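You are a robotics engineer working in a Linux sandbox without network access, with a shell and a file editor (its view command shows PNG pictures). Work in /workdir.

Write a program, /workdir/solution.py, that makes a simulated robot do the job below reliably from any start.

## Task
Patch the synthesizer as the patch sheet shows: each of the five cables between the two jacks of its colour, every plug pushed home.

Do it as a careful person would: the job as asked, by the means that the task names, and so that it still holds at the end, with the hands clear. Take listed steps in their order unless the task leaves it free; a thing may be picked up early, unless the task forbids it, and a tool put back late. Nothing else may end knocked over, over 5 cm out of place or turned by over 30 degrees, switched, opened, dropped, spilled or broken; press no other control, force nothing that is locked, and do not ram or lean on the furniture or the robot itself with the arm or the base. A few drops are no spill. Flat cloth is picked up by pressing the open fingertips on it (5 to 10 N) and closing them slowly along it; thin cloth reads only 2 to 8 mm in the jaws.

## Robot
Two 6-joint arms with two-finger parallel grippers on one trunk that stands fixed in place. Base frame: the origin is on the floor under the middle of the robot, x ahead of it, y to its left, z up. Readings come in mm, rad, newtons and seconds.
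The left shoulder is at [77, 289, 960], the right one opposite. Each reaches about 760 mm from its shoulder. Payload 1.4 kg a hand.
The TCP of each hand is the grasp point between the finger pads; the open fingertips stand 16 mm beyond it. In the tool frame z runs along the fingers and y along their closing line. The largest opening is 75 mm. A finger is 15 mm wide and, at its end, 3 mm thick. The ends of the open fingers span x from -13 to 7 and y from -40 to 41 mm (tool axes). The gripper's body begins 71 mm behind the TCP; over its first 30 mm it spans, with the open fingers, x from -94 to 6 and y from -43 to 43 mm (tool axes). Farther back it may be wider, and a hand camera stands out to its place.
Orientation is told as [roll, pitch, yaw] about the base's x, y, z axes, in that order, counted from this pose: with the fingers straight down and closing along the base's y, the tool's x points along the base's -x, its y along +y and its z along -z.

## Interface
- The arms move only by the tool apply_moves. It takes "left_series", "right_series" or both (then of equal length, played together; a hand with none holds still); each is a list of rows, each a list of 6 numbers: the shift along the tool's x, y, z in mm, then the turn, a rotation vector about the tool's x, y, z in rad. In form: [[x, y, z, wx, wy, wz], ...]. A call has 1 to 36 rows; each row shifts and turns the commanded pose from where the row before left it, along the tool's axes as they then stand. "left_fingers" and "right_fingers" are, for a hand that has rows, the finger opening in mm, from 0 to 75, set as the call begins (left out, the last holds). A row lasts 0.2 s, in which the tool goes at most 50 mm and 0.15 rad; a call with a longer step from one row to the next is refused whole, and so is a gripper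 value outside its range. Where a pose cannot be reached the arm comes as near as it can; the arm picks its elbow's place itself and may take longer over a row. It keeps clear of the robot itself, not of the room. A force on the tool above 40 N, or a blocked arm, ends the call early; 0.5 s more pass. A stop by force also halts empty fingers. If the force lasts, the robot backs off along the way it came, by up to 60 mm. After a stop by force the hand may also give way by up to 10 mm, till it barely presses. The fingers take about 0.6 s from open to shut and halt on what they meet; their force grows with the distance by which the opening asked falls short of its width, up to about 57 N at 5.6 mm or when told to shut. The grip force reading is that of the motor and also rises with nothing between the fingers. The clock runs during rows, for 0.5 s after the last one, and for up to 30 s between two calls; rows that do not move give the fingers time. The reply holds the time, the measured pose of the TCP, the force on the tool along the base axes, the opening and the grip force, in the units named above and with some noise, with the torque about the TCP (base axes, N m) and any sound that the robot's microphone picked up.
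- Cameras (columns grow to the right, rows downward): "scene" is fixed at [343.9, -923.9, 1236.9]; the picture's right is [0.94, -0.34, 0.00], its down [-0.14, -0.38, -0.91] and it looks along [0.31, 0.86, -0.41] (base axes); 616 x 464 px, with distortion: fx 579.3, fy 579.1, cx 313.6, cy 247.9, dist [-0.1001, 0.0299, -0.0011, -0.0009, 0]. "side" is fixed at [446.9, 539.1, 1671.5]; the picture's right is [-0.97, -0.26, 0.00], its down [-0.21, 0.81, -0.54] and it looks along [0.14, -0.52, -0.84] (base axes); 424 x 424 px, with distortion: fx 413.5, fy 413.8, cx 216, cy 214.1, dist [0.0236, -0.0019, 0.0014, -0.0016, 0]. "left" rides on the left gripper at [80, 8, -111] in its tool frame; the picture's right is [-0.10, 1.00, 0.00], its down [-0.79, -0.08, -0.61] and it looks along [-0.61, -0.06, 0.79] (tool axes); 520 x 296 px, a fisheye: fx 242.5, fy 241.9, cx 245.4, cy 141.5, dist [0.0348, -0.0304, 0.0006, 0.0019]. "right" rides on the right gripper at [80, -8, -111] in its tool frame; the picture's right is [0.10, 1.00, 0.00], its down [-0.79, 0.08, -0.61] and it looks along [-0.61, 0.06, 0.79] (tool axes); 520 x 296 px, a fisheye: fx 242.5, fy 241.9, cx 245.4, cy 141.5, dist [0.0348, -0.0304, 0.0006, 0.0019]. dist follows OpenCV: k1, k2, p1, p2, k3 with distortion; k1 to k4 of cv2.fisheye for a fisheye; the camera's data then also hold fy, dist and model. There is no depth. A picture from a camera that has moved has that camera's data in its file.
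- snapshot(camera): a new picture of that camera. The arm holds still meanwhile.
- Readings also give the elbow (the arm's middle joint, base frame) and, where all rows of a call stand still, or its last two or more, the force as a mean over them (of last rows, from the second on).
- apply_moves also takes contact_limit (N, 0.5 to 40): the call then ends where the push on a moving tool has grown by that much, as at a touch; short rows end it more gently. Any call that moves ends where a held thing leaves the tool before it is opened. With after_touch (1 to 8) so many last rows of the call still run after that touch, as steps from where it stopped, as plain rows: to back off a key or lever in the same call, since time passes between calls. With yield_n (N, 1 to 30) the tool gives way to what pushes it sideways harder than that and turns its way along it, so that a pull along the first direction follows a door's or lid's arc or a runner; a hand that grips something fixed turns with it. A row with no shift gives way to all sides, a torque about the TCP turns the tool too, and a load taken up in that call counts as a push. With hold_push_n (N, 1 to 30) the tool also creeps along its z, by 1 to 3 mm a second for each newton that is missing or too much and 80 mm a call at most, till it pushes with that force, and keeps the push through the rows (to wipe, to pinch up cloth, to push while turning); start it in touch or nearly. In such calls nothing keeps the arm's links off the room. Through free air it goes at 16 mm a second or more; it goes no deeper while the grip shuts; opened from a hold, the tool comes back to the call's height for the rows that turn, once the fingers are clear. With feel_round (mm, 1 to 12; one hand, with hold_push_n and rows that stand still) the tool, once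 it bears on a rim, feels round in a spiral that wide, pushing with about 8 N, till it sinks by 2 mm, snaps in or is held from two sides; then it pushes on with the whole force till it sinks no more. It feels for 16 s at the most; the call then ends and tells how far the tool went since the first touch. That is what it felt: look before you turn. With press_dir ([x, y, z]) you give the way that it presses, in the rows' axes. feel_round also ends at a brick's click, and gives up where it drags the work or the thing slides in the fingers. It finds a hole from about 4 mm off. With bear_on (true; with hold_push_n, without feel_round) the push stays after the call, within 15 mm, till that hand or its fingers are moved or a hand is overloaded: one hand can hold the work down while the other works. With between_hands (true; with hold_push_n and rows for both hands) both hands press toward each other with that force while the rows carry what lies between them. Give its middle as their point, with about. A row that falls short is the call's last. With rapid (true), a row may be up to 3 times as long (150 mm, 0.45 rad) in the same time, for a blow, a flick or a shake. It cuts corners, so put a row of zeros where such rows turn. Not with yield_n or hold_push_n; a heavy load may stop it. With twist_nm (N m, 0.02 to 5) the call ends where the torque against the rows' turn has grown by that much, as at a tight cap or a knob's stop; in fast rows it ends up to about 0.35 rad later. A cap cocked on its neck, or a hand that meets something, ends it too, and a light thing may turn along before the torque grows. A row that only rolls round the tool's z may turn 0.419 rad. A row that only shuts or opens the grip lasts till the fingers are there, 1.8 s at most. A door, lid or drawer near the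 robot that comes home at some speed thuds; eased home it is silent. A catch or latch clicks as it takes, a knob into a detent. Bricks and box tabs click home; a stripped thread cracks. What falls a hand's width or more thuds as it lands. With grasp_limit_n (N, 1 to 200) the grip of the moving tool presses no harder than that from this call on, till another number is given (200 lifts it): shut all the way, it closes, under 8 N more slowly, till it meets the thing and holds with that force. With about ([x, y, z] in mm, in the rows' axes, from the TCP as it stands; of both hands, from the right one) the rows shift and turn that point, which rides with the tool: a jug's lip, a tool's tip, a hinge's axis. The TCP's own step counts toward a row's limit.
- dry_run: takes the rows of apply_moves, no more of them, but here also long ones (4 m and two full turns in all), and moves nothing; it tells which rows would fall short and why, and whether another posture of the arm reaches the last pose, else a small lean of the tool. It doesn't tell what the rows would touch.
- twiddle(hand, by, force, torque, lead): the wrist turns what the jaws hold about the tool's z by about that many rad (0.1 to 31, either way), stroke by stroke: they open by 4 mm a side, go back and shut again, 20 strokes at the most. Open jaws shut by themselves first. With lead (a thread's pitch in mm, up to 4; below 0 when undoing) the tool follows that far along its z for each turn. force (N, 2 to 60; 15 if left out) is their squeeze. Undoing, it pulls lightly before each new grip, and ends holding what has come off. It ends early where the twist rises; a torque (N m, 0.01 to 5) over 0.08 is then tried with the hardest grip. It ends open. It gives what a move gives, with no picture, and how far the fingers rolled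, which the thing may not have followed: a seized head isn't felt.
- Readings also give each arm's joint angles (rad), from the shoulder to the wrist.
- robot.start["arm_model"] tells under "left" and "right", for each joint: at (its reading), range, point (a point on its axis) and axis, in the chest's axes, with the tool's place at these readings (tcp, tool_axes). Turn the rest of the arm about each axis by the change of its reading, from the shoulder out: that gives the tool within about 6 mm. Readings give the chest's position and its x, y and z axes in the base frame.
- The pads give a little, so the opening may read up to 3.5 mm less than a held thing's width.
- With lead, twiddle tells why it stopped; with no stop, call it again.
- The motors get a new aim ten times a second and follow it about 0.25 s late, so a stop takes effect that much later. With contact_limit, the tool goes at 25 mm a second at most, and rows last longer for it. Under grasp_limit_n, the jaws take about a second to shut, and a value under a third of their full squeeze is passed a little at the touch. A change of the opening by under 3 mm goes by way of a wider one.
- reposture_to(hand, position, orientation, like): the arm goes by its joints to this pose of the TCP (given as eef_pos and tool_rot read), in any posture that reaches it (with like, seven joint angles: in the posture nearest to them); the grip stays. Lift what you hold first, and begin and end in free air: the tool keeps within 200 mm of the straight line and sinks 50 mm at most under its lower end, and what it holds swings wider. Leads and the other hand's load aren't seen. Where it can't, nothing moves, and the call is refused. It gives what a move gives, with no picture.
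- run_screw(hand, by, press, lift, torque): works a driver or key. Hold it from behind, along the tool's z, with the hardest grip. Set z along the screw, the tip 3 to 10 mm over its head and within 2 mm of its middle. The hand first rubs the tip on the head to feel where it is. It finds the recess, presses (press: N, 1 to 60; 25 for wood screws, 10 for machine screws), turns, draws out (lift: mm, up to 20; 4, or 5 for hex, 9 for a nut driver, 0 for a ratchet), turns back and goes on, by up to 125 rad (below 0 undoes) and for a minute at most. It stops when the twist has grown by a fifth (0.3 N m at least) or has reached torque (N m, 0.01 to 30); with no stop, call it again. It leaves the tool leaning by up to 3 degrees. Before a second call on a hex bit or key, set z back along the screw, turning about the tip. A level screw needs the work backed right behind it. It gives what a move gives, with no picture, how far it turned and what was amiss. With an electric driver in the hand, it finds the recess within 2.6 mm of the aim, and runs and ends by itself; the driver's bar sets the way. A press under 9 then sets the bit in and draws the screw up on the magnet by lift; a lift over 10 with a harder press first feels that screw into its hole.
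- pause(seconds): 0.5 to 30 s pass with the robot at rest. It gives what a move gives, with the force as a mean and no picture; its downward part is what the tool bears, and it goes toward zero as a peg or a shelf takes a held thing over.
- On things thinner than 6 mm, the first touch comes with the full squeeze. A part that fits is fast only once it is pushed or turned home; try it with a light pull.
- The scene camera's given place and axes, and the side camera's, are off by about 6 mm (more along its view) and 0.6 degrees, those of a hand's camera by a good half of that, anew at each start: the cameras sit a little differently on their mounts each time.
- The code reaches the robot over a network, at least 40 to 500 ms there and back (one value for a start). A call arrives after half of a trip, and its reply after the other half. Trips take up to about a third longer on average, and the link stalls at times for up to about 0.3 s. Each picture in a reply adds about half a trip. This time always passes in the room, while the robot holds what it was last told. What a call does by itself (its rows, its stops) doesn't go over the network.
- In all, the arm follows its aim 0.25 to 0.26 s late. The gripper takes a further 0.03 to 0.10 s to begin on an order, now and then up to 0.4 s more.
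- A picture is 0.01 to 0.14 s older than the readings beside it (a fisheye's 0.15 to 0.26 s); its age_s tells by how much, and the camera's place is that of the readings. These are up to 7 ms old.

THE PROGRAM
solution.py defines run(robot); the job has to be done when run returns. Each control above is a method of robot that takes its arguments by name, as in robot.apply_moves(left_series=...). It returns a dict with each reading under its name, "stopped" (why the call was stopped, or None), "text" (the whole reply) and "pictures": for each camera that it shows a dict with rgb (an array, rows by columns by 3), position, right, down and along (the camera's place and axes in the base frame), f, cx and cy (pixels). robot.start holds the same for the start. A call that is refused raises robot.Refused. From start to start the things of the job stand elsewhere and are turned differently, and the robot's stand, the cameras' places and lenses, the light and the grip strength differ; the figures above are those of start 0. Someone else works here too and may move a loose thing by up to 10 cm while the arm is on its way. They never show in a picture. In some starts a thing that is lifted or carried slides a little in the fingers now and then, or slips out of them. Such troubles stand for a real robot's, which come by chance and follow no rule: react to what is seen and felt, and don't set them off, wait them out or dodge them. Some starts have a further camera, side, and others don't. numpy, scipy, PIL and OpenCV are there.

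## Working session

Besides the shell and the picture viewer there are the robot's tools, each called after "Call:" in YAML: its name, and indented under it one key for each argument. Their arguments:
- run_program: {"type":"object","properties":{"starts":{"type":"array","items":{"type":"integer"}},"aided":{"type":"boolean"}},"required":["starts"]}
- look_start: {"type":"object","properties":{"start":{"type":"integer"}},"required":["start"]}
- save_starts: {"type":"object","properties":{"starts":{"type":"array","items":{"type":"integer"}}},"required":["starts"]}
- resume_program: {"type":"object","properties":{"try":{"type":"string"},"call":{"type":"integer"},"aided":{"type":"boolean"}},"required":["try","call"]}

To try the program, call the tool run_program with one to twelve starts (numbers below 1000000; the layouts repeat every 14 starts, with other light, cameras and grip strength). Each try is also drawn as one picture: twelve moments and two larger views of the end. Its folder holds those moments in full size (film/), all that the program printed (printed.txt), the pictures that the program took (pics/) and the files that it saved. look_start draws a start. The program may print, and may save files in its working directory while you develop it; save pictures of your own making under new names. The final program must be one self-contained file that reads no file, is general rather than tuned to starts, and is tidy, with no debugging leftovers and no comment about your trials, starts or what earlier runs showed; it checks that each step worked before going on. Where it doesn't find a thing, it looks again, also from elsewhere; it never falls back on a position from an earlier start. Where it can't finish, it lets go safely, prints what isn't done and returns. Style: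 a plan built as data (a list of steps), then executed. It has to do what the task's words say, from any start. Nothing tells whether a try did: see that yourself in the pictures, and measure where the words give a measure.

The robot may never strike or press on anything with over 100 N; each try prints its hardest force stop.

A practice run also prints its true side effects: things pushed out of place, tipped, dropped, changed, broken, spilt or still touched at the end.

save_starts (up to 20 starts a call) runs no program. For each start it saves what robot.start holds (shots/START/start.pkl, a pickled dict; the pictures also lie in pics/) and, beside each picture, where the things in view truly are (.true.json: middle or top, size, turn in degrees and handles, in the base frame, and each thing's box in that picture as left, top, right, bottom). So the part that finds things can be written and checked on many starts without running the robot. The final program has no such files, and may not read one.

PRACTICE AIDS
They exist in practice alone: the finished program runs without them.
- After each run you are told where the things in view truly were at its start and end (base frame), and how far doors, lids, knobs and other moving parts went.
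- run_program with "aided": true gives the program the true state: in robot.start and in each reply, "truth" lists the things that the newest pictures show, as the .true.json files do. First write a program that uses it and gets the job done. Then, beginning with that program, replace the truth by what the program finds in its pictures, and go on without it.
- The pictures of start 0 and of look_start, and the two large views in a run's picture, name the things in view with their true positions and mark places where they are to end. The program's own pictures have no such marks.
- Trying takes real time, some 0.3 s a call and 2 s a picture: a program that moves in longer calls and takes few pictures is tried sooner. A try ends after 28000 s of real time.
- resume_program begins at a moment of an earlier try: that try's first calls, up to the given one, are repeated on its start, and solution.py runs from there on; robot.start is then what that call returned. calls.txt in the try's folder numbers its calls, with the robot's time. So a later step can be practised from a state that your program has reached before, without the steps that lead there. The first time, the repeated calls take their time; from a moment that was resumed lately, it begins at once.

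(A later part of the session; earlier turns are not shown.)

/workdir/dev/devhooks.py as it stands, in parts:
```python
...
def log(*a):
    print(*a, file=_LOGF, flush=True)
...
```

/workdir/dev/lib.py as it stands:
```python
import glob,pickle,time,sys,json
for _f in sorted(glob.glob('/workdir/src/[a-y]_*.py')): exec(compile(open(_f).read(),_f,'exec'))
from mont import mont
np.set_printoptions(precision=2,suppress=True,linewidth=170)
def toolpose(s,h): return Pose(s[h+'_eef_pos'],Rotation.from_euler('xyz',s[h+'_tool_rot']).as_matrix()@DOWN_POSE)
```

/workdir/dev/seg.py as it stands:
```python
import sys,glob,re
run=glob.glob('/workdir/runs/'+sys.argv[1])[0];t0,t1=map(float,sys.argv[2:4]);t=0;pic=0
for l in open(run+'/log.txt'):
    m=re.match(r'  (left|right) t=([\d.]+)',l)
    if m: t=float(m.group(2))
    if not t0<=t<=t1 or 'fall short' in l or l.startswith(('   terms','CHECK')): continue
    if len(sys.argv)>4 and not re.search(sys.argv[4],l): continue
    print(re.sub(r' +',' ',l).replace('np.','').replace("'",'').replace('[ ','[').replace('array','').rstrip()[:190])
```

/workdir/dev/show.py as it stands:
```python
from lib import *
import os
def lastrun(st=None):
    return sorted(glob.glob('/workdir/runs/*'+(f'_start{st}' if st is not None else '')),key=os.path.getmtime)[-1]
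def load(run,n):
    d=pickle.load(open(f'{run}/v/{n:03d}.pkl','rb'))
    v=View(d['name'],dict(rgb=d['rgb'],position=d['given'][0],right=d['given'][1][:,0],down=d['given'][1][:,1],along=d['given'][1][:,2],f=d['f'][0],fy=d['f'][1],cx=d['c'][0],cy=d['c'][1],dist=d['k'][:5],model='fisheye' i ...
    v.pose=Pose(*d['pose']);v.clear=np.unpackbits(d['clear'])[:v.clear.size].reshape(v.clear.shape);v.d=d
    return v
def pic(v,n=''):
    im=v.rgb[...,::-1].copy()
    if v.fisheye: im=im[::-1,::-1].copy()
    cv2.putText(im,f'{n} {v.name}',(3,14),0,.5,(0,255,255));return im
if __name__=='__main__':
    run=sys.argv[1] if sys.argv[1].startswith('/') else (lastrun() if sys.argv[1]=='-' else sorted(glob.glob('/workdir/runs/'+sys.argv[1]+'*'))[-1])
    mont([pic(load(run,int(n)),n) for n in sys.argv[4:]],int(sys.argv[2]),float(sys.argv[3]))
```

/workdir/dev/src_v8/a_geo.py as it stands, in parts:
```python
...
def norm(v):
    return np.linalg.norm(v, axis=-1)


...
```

```bash
cd /workdir; python dev/seg.py 026_start1012 1340 1660 'pic|LYING|grasp |refit|set down|TROUBLE|yellow at|=====|limit_n' | cut -c1-200; cat dev/crop.py
```

```text
 right t=1351.3 rows=5 at=[506.6 70.4 818. ] err=[-0.3 -0.6 -0.3] F=[-0.5 -0.7 -0.2] w=19.5 {grasp_limit_n: 200, right_fingers: 20.0} g=0.1
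========= a yellow plug into IN jack 1
[pic 99 right]
[pic 100 left]
 yellow at [-84.7 49.1 -25.4] heading -36 rise 59 evidence 1.81
 yellow at [107.2 42. -45.5] heading -70 rise 0 evidence 0.02
 yellow at [253.5 -398.5 -54.5] heading 0 rise 0 evidence 0.00
 yellow at [254.2 52.5 -45.5] heading 0 rise 0 evidence 0.00
 yellow at [165.7 -199.6 -45.5] heading 0 rise 0 evidence 0.00
 yellow at [133.9 45.4 -34.8] heading -10 rise 73 evidence 0.16
 yellow at [159. -139.9 -45.5] heading 93 rise -0 evidence 0.34
 yellow at [112.5 29.4 -45.3] heading 106 rise -0 evidence 0.23
LYING yellow [[-84.7 49.1 -25.4] head -37 rise 59 ev 1.8] TRUE []
grasp left lean 60 roll 75 skew -36 bite 6.0 direct True cost 7.8 room 4.1 open 34.0 deeper -2.0 clutter 0/0
[pic 101 left]
refit by [-7.6 -2.1 0. ] turn -2 evidence 0.94 [1. 1. 0. 1.]
set down off by [-1.5 -0. 2.2 0.4 -0.4 -0. ]
 left t=1396.4 rows=7 at=[418.6 -7.4 782.7] err=[-2.1 -0.4 0.5] F=[-1.8 0.7 1.7] w=0.0 {grasp_limit_n: 10, left_fingers: 0.0} g=28.4
 left t=1398.6 rows=5 at=[418.5 -7.5 782.8] err=[-2.2 -0.5 0.6] F=[0.5 0. -0.1] w=33.9 {grasp_limit_n: 200, left_fingers: 34.0} g=0.0
TROUBLE the plugs body is not in the jaws (they read 0.0 mm)
========= a yellow plug into IN jack 1
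[pic 102 right]
[pic 103 left]
 yellow at [-84.6 49. -25.2] heading -35 rise 59 evidence 1.82
 yellow at [109.5 41.2 -45.5] heading -71 rise 0 evidence 0.26
 yellow at [108. 42. -45.5] heading -69 rise 0 evidence 0.26
 yellow at [261.1 53.8 -45.5] heading 0 rise 0 evidence 0.00
 yellow at [87.9 -146.4 -45.5] heading 136 rise -0 evidence -0.25
 yellow at [167.4 -202.1 -45.5] heading 0 rise 0 evidence 0.00
 yellow at [164.2 -156. -45.5] heading 0 rise 0 evidence 0.00
 yellow at [149.7 46.2 -45.5] heading -178 rise -0 evidence 0.11
LYING yellow [[-84.6 49. -25.2] head -36 rise 59 ev 1.8] TRUE []
grasp left lean 60 roll 75 skew -36 bite 6.0 direct True cost 7.9 room 3.5 open 34.0 deeper -2.0 clutter 0/0
[pic 104 left]
refit by [-7.9 -1.9 -0. ] turn -2 evidence 0.94 [1. 1. 0. 1.]
set down off by [-0.8 0.1 1.9 0.1 -0.7 -0.2]
 left t=1447.6 rows=7 at=[418.7 -7.2 783. ] err=[-2.1 -0.1 0.6] F=[-2.2 1.1 0.1] w=0.0 {grasp_limit_n: 10, left_fingers: 0.0} g=0.1
 left t=1449.8 rows=5 at=[418.6 -7.4 783.1] err=[-2.2 -0.3 0.7] F=[-0.4 -0.4 0.8] w=33.9 {grasp_limit_n: 200, left_fingers: 34.0} g=0.0
TROUBLE the plugs body is not in the jaws (they read 0.0 mm)
========= a yellow plug into IN jack 1
[pic 105 right]
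[pic 106 left]
 yellow at [-84.8 49. -25.6] heading -35 rise 59 evidence 1.78
 yellow at [107.9 41.7 -45.4] heading -72 rise 0 evidence -0.19
 yellow at [106.6 43.2 -45.5] heading -69 rise 0 evidence 0.02
 yellow at [256.7 -408.5 -54.5] heading 0 rise 0 evidence 0.00
 yellow at [254.1 54.4 -45.5] heading 0 rise 0 evidence 0.00
 yellow at [165.3 -198.7 -45.5] heading 0 rise 0 evidence 0.00
 yellow at [130. 46.6 -38.4] heading 178 rise -49 evidence 0.21
 yellow at [157.7 -137.9 -45.5] heading -89 rise 0 evidence 0.35
LYING yellow [[-84.8 49. -25.6] head -36 rise 59 ev 1.8] TRUE []
grasp left lean 60 roll 75 skew -36 bite 6.0 direct True cost 7.9 room 3.6 open 34.0 deeper -2.0 clutter 0/0
[pic 107 left]
refit by [-7.7 -1.7 0.1] turn -4 evidence 0.96 [1. 1. 0. 1.]
set down off by [-0.3 -0.6 1.3 0.4 -0.5 -0.1]
 left t=1500.0 rows=7 at=[419. -7. 782.1] err=[-2.2 -0.3 0.1] F=[-1.3 0.9 1.5] w=0.0 {grasp_limit_n: 10, left_fingers: 0.0} g=0.1
 left t=1502.2 rows=5 at=[419. -7. 782.3] err=[-2.2 -0.3 0.3] F=[0.2 0.3 0.8] w=33.9 {grasp_limit_n: 200, left_fingers: 34.0} g=0.1
TROUBLE the plugs body is not in the jaws (they read 0.0 mm)
========= a yellow plug into IN jack 1
[pic 108 right]
[pic 109 left]
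 yellow at [-84.6 48.9 -25.8] heading -35 rise 59 evidence 1.82
 yellow at [94.8 45.8 -32.9] heading -103 rise 43 evidence 0.27
 yellow at [107.7 42.3 -45.5] heading -69 rise 0 evidence 0.07
 yellow at [254.5 53.4 -45.5] heading 0 rise 0 evidence 0.00
 yellow at [259.1 -410.8 -54.5] heading 0 rise 0 evidence 0.00
 yellow at [168.2 -208.2 -45.5] heading 0 rise 0 evidence 0.00
 yellow at [166. -168.4 -45.5] heading 0 rise 0 evidence 0.00
 yellow at [112.4 31.9 -45.4] heading 109 rise -0 evidence 0.12
LYING yellow [[-84.6 48.9 -25.8] head -36 rise 59 ev 1.8] TRUE []
grasp left lean 60 roll 75 skew -36 bite 6.0 direct True cost 8.0 room 3.2 open 34.0 deeper -2.0 clutter 0/0
[pic 110 left]
refit by [-7. -1.8 0.1] turn -4 evidence 0.94 [1. 1. 0. 1.]
set down off by [-1.1 1. 1.6 0.3 -0.2 -0. ]
 left t=1552.2 rows=7 at=[419.2 -6. 782.9] err=[-3.2 0.3 1. ] F=[-1.2 0.3 0.1] w=0.0 {grasp_limit_n: 10, left_fingers: 0.0} g=26.1
 left t=1554.4 rows=5 at=[419.2 -6.1 782.9] err=[-3.2 0.3 1. ] F=[-0.3 0.4 1.1] w=33.9 {grasp_limit_n: 200, left_fingers: 34.0} g=0.2
TROUBLE the plugs body is not in the jaws (they read 0.0 mm)
========= a yellow plug into IN jack 1
[pic 111 right]
[pic 112 left]
 yellow at [-84.7 49.1 -25. ] heading -35 rise 59 evidence 1.78
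 yellow at [108.8 40.5 -45.5] heading -67 rise 0 evidence 0.41
 yellow at [87.3 -146.6 -45.5] heading 136 rise -0 evidence -0.27
 yellow at [257.4 -403.4 -54.5] heading 0 rise 0 evidence 0.00
 yellow at [245.3 53.7 -45.5] heading 0 rise 0 evidence 0.00
 yellow at [166.7 -170.9 -45.5] heading 0 rise 0 evidence 0.00
 yellow at [124.1 43.4 -36.7] heading 160 rise -67 evidence 0.21
 yellow at [159.3 -121.7 -45.5] heading -86 rise 0 evidence 0.35
LYING yellow [[-84.7 49.1 -25. ] head -36 rise 59 ev 1.8] TRUE []
grasp left lean 60 roll 75 skew -36 bite 6.0 direct True cost 7.9 room 3.7 open 34.0 deeper -2.0 clutter 0/0
[pic 113 left]
refit by [-8.2 -1.8 -0.3] turn -3 evidence 0.95 [1. 1. 0. 1.]
set down off by [-0.3 -0.3 0.8 0.2 -0.5 -0.3]
 left t=1604.1 rows=7 at=[418. -7.4 782.6] err=[-3.8 -0.8 0.4] F=[-0.5 -0.3 1.4] w=0.0 {grasp_limit_n: 10, left_fingers: 0.0} g=25.5
 left t=1606.2 rows=5 at=[418. -7.4 782.5] err=[-3.8 -0.8 0.3] F=[0.1 0.8 0.9] w=33.9 {grasp_limit_n: 200, left_fingers: 34.0} g=0.0
TROUBLE the plugs body is not in the jaws (they read 0.0 mm)
========= a red plug into OUT jack 2
[pic 114 left]
[pic 115 left]
LYING red [[-50.1 356.2 -45.5] head 0 rise -0 ev 1.8, [-50. 312.5 -45.5] head -0 rise 0 ev 1.8] TRUE []
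grasp left lean 75 roll 0 skew 0 bite 6.0 direct True cost 2.7 room 34.0 open 28.0 deeper 0.0 clutter 0/216
grasp left lean 75 roll 0 skew 0 bite 6.0 direct True cost 2.7 room 34.1 open 28.0 deeper 0.0 clutter 0/202
[pic 116 left]
refit by [-1.7 2.2 0.6] turn 0 evidence 0.93 [1. 1. 0. 1.]
set down off by [3.1 -0.2 -1. 0.1 -1. -0.2]
 left t=1637.3 rows=7 at=[476.3 265. 758.4] err=[-2.9 -1. 4.5] F=[3.7 -0.3 5.5] w=10.8 {grasp_limit_n: 10, left_fingers: 0.0} g=18.6
 left t=1639.2 rows=5 at=[481. 264.2 796.6] err=[-1.5 -0.7 -1.7] F=[-0.3 -0.6 -0.6] w=10.5 {grasp_limit_n: 200} g=44.6
[pic 117 right]
from show import *
# crop.py RUN x y z half n...
run=sorted(glob.glob('/workdir/runs/'+sys.argv[1]+'*'))[-1];P=np.array(list(map(float,sys.argv[2:5])));half=int(sys.argv[5]);ims=[]
for n in sys.argv[6:]:
    v=load(run,int(n));u=v.project(Pose(*v.d['panel'])@P).astype(int)
    im=cv2.copyMakeBorder(v.rgb[...,::-1].copy(),200,200,200,200,0)[u[1]+200-half:u[1]+200+half,u[0]+200-half:u[0]+200+half]
    if v.fisheye: im=im[::-1,::-1].copy()
    im=cv2.resize(im,(400,400),interpolation=cv2.INTER_CUBIC);cv2.putText(im,f'{n} {v.name}',(3,14),0,.5,(0,255,255));ims.append(im)
mont(ims,3,1.)
```

```bash
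cd /workdir; python dev/seg.py 026_start1034 1400 2240 'LYING|grasp |refit|set down|TROUBLE|=====' | cut -c1-200; grep -n -B2 "^refit" runs/026_start1034/log.txt | grep pic | tr '\n' ' '; cat dev/show.py; grep CHECKPOINT runs/026_start1012/log.txt | tr '\n' ';'; python - <<'E'
import glob,re
import numpy as np
R=[]
for f in sorted(glob.glob('/workdir/runs/026_*/log.txt')):
    for l in open(f):
        m=re.match(r'refit by \[(.*?)\]',l)
        if m: R.append(np.linalg.norm(np.array(m.group(1).split(),float)))
print(len(R),np.percentile(R,[25,50,75,90,95,100]))
E
```

```text
========= a purple plug into OUT jack 3
LYING purple [[-66. -340.8 -45.5] head 34 rise -0 ev 1.4] TRUE []
grasp right lean 70 roll -15 skew 24 bite 3.8 direct True cost 5.8 room 20.4 open 32.0 deeper 0.0 clutter 5/64
refit by [-1.2 -2.2 0.7] turn -6 evidence 0.94 [1. 1. 0. 1.]
set down off by [4.9 -2.4 8.5 -1.3 -1.5 0.1]
TROUBLE the plugs body is not in the jaws (they read 0.0 mm)
========= a purple plug into OUT jack 3
LYING purple [[-62.7 -307.7 -45.5] head 6 rise 0 ev 1.8] TRUE []
grasp right lean 130 roll 0 skew 0 bite 6.0 direct False cost 8.9 room 36.1 open 28.0 deeper 0.0 clutter 0/45
refit by [1.8 -0.9 -1.4] turn -1 evidence 0.62 [1. 0.9 0. 0.9]
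set down off by [-0.6 -2.6 -2.3 -0.5 0.6 0.1]
========= a yellow plug into OUT jack 1
LYING yellow [[-49.5 218. -45.5] head 1 rise -0 ev 1.8, [-48.8 261.6 -45.4] head 0 rise -0 ev 1.8] TRUE []
grasp right lean 70 roll 0 skew 12 bite 6.0 direct True cost 2.5 room 9.8 open 30.0 deeper 0.0 clutter 0/246
grasp left lean 60 roll 0 skew 0 bite 6.0 direct True cost 2.1 room 11.0 open 28.0 deeper 0.1 clutter 0/304
refit by [-1.6 1.1 1.3] turn -1 evidence 0.96 [1. 1. 0. 1.]
set down off by [1.7 0.2 0.7 0.4 -0.5 0.4]
========= a yellow plug into IN jack 1
LYING yellow [[-51.6 262.3 -45.5] head -28 rise -0 ev 1.7] TRUE []
grasp right lean 70 roll 0 skew 12 bite 6.0 direct True cost 2.8 room 9.1 open 30.0 deeper 0.0 clutter 0/152
refit by [-2.2 2.1 1.3] turn -0 evidence 0.95 [1. 1. 0. 1.]
set down off by [2.3 -0.8 0.9 0.1 0.1 0. ]
========= a red plug into OUT jack 2
LYING red [[-49.6 356.1 -45.4] head 0 rise -0 ev 1.8, [-49.7 312.5 -45.5] head 1 rise -0 ev 1.8] TRUE []
grasp left lean 60 roll 0 skew -12 bite 6.0 direct True cost 3.2 room 11.0 open 30.0 deeper 0.1 clutter 0/234
grasp left lean 60 roll 0 skew 0 bite 6.0 direct True cost 2.4 room 11.1 open 28.0 deeper 0.0 clutter 0/274
refit by [-1.6 1.2 1. ] turn -0 evidence 0.95 [1. 1. 0. 1.]
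set down off by [1.2 1.4 -1.4 0.1 -0.4 -0.2]
TROUBLE the left arm cannot reach its way
========= a red plug into IN jack 3
LYING red [] TRUE []
LYING red [[45.8 183.6 -24.9] head -47 rise 60 ev 2.8] TRUE []
grasp left lean 65 roll -45 skew 0 bite 6.0 direct True cost 6.0 room 5.5 open 28.0 deeper -2.0 clutter 0/1
refit by [-6.2 8.8 0.3] turn -5 evidence 0.84 [1. 1. 0. 0.8]
set down off by [-3.5 0.2 -1.3 0. -0.2 -0.2]
TROUBLE the plugs body is not in the jaws (they read 0.0 mm)
========= a red plug into IN jack 3
LYING red [] TRUE []
LYING red [[50.7 177. -18. ] head 118 rise -63 ev 1.8] TRUE []
grasp right lean 140 roll 15 skew -12 bite 6.0 direct False cost 14.7 room 2.0 open 30.0 deeper 2.0 clutter 0/13
TROUBLE the right arm finds no free way
========= a red plug into IN jack 3
LYING red [[48.5 182.8 -23.2] head -49 rise 62 ev 1.8] TRUE []
grasp left lean 65 roll -45 skew 0 bite 6.0 direct True cost 6.1 room 4.9 open 28.0 deeper -2.0 clutter 0/1
refit by [-7.8 7.9 -1.4] turn 13 evidence 0.87 [1. 1. 0. 0.9]
set down off by [-2.4 0.2 -0.3 0. 0. -0.4]
TROUBLE the plugs body is not in the jaws (they read 0.0 mm)
========= a red plug into IN jack 3
LYING red [[48.9 179.8 -26.4] head -55 rise 60 ev 1.2] TRUE []
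102-[pic 22 right] 176-[pic 28 right] 261-[pic 36 right] 353-[pic 46 right] 465-[pic 54 right] 504-[pic 58 right] 1068-[pic 110 right] 1139-[pic 118 right] 1169-[pic 121 right] 1253-[pic 127 right] 1339-[pic 135 right] 1418-[pic 143 left] 1579-[pic 158 left] 1662-[pic 165 left] 1753-[pic 172 right] 1816-[pic 178 left] from lib import *
import os
def lastrun(st=None):
    return sorted(glob.glob('/workdir/runs/*'+(f'_start{st}' if st is not None else '')),key=os.path.getmtime)[-1]
def load(run,n):
    d=pickle.load(open(f'{run}/v/{n:03d}.pkl','rb'))
    v=View(d['name'],dict(rgb=d['rgb'],position=d['given'][0],right=d['given'][1][:,0],down=d['given'][1][:,1],along=d['given'][1][:,2],f=d['f'][0],fy=d['f'][1],cx=d['c'][0],cy=d['c'][1],dist=d['k'][:5],model='fisheye' if d['fisheye'] else 'radial'))
    v.pose=Pose(*d['pose']);v.clear=np.unpackbits(d['clear'])[:v.clear.size].reshape(v.clear.shape);v.d=d
    return v
def pic(v,n=''):
    im=v.rgb[...,::-1].copy()
    if v.fisheye: im=im[::-1,::-1].copy()
    cv2.putText(im,f'{n} {v.name}',(3,14),0,.5,(0,255,255));return im
if __name__=='__main__':
    run=sys.argv[1] if sys.argv[1].startswith('/') else (lastrun() if sys.argv[1]=='-' else sorted(glob.glob('/workdir/runs/'+sys.argv[1]+'*'))[-1])
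    mont([pic(load(run,int(n)),n) for n in sys.argv[4:]],int(sys.argv[2]),float(sys.argv[3]))
CHECKPOINT 64 0;CHECKPOINT 84 1;CHECKPOINT 114 2;CHECKPOINT 141 3;CHECKPOINT 150 4;CHECKPOINT 218 5;CHECKPOINT 265 6;CHECKPOINT 311 7;CHECKPOINT 361 8;CHECKPOINT 423 9;CHECKPOINT 452 10;CHECKPOINT 491 11;CHECKPOINT 555 12;CHECKPOINT 600 13;CHECKPOINT 618 14;CHECKPOINT 636 15;CHECKPOINT 654 16;CHECKPOINT 672 17;CHECKPOINT 690 18;CHECKPOINT 742 19;CHECKPOINT 790 20;CHECKPOINT 812 21;CHECKPOINT 862 22;163 [ 1.86943403  2.6925824   3.69526718  5.65367983  7.56876011 14.8145199 ]
```

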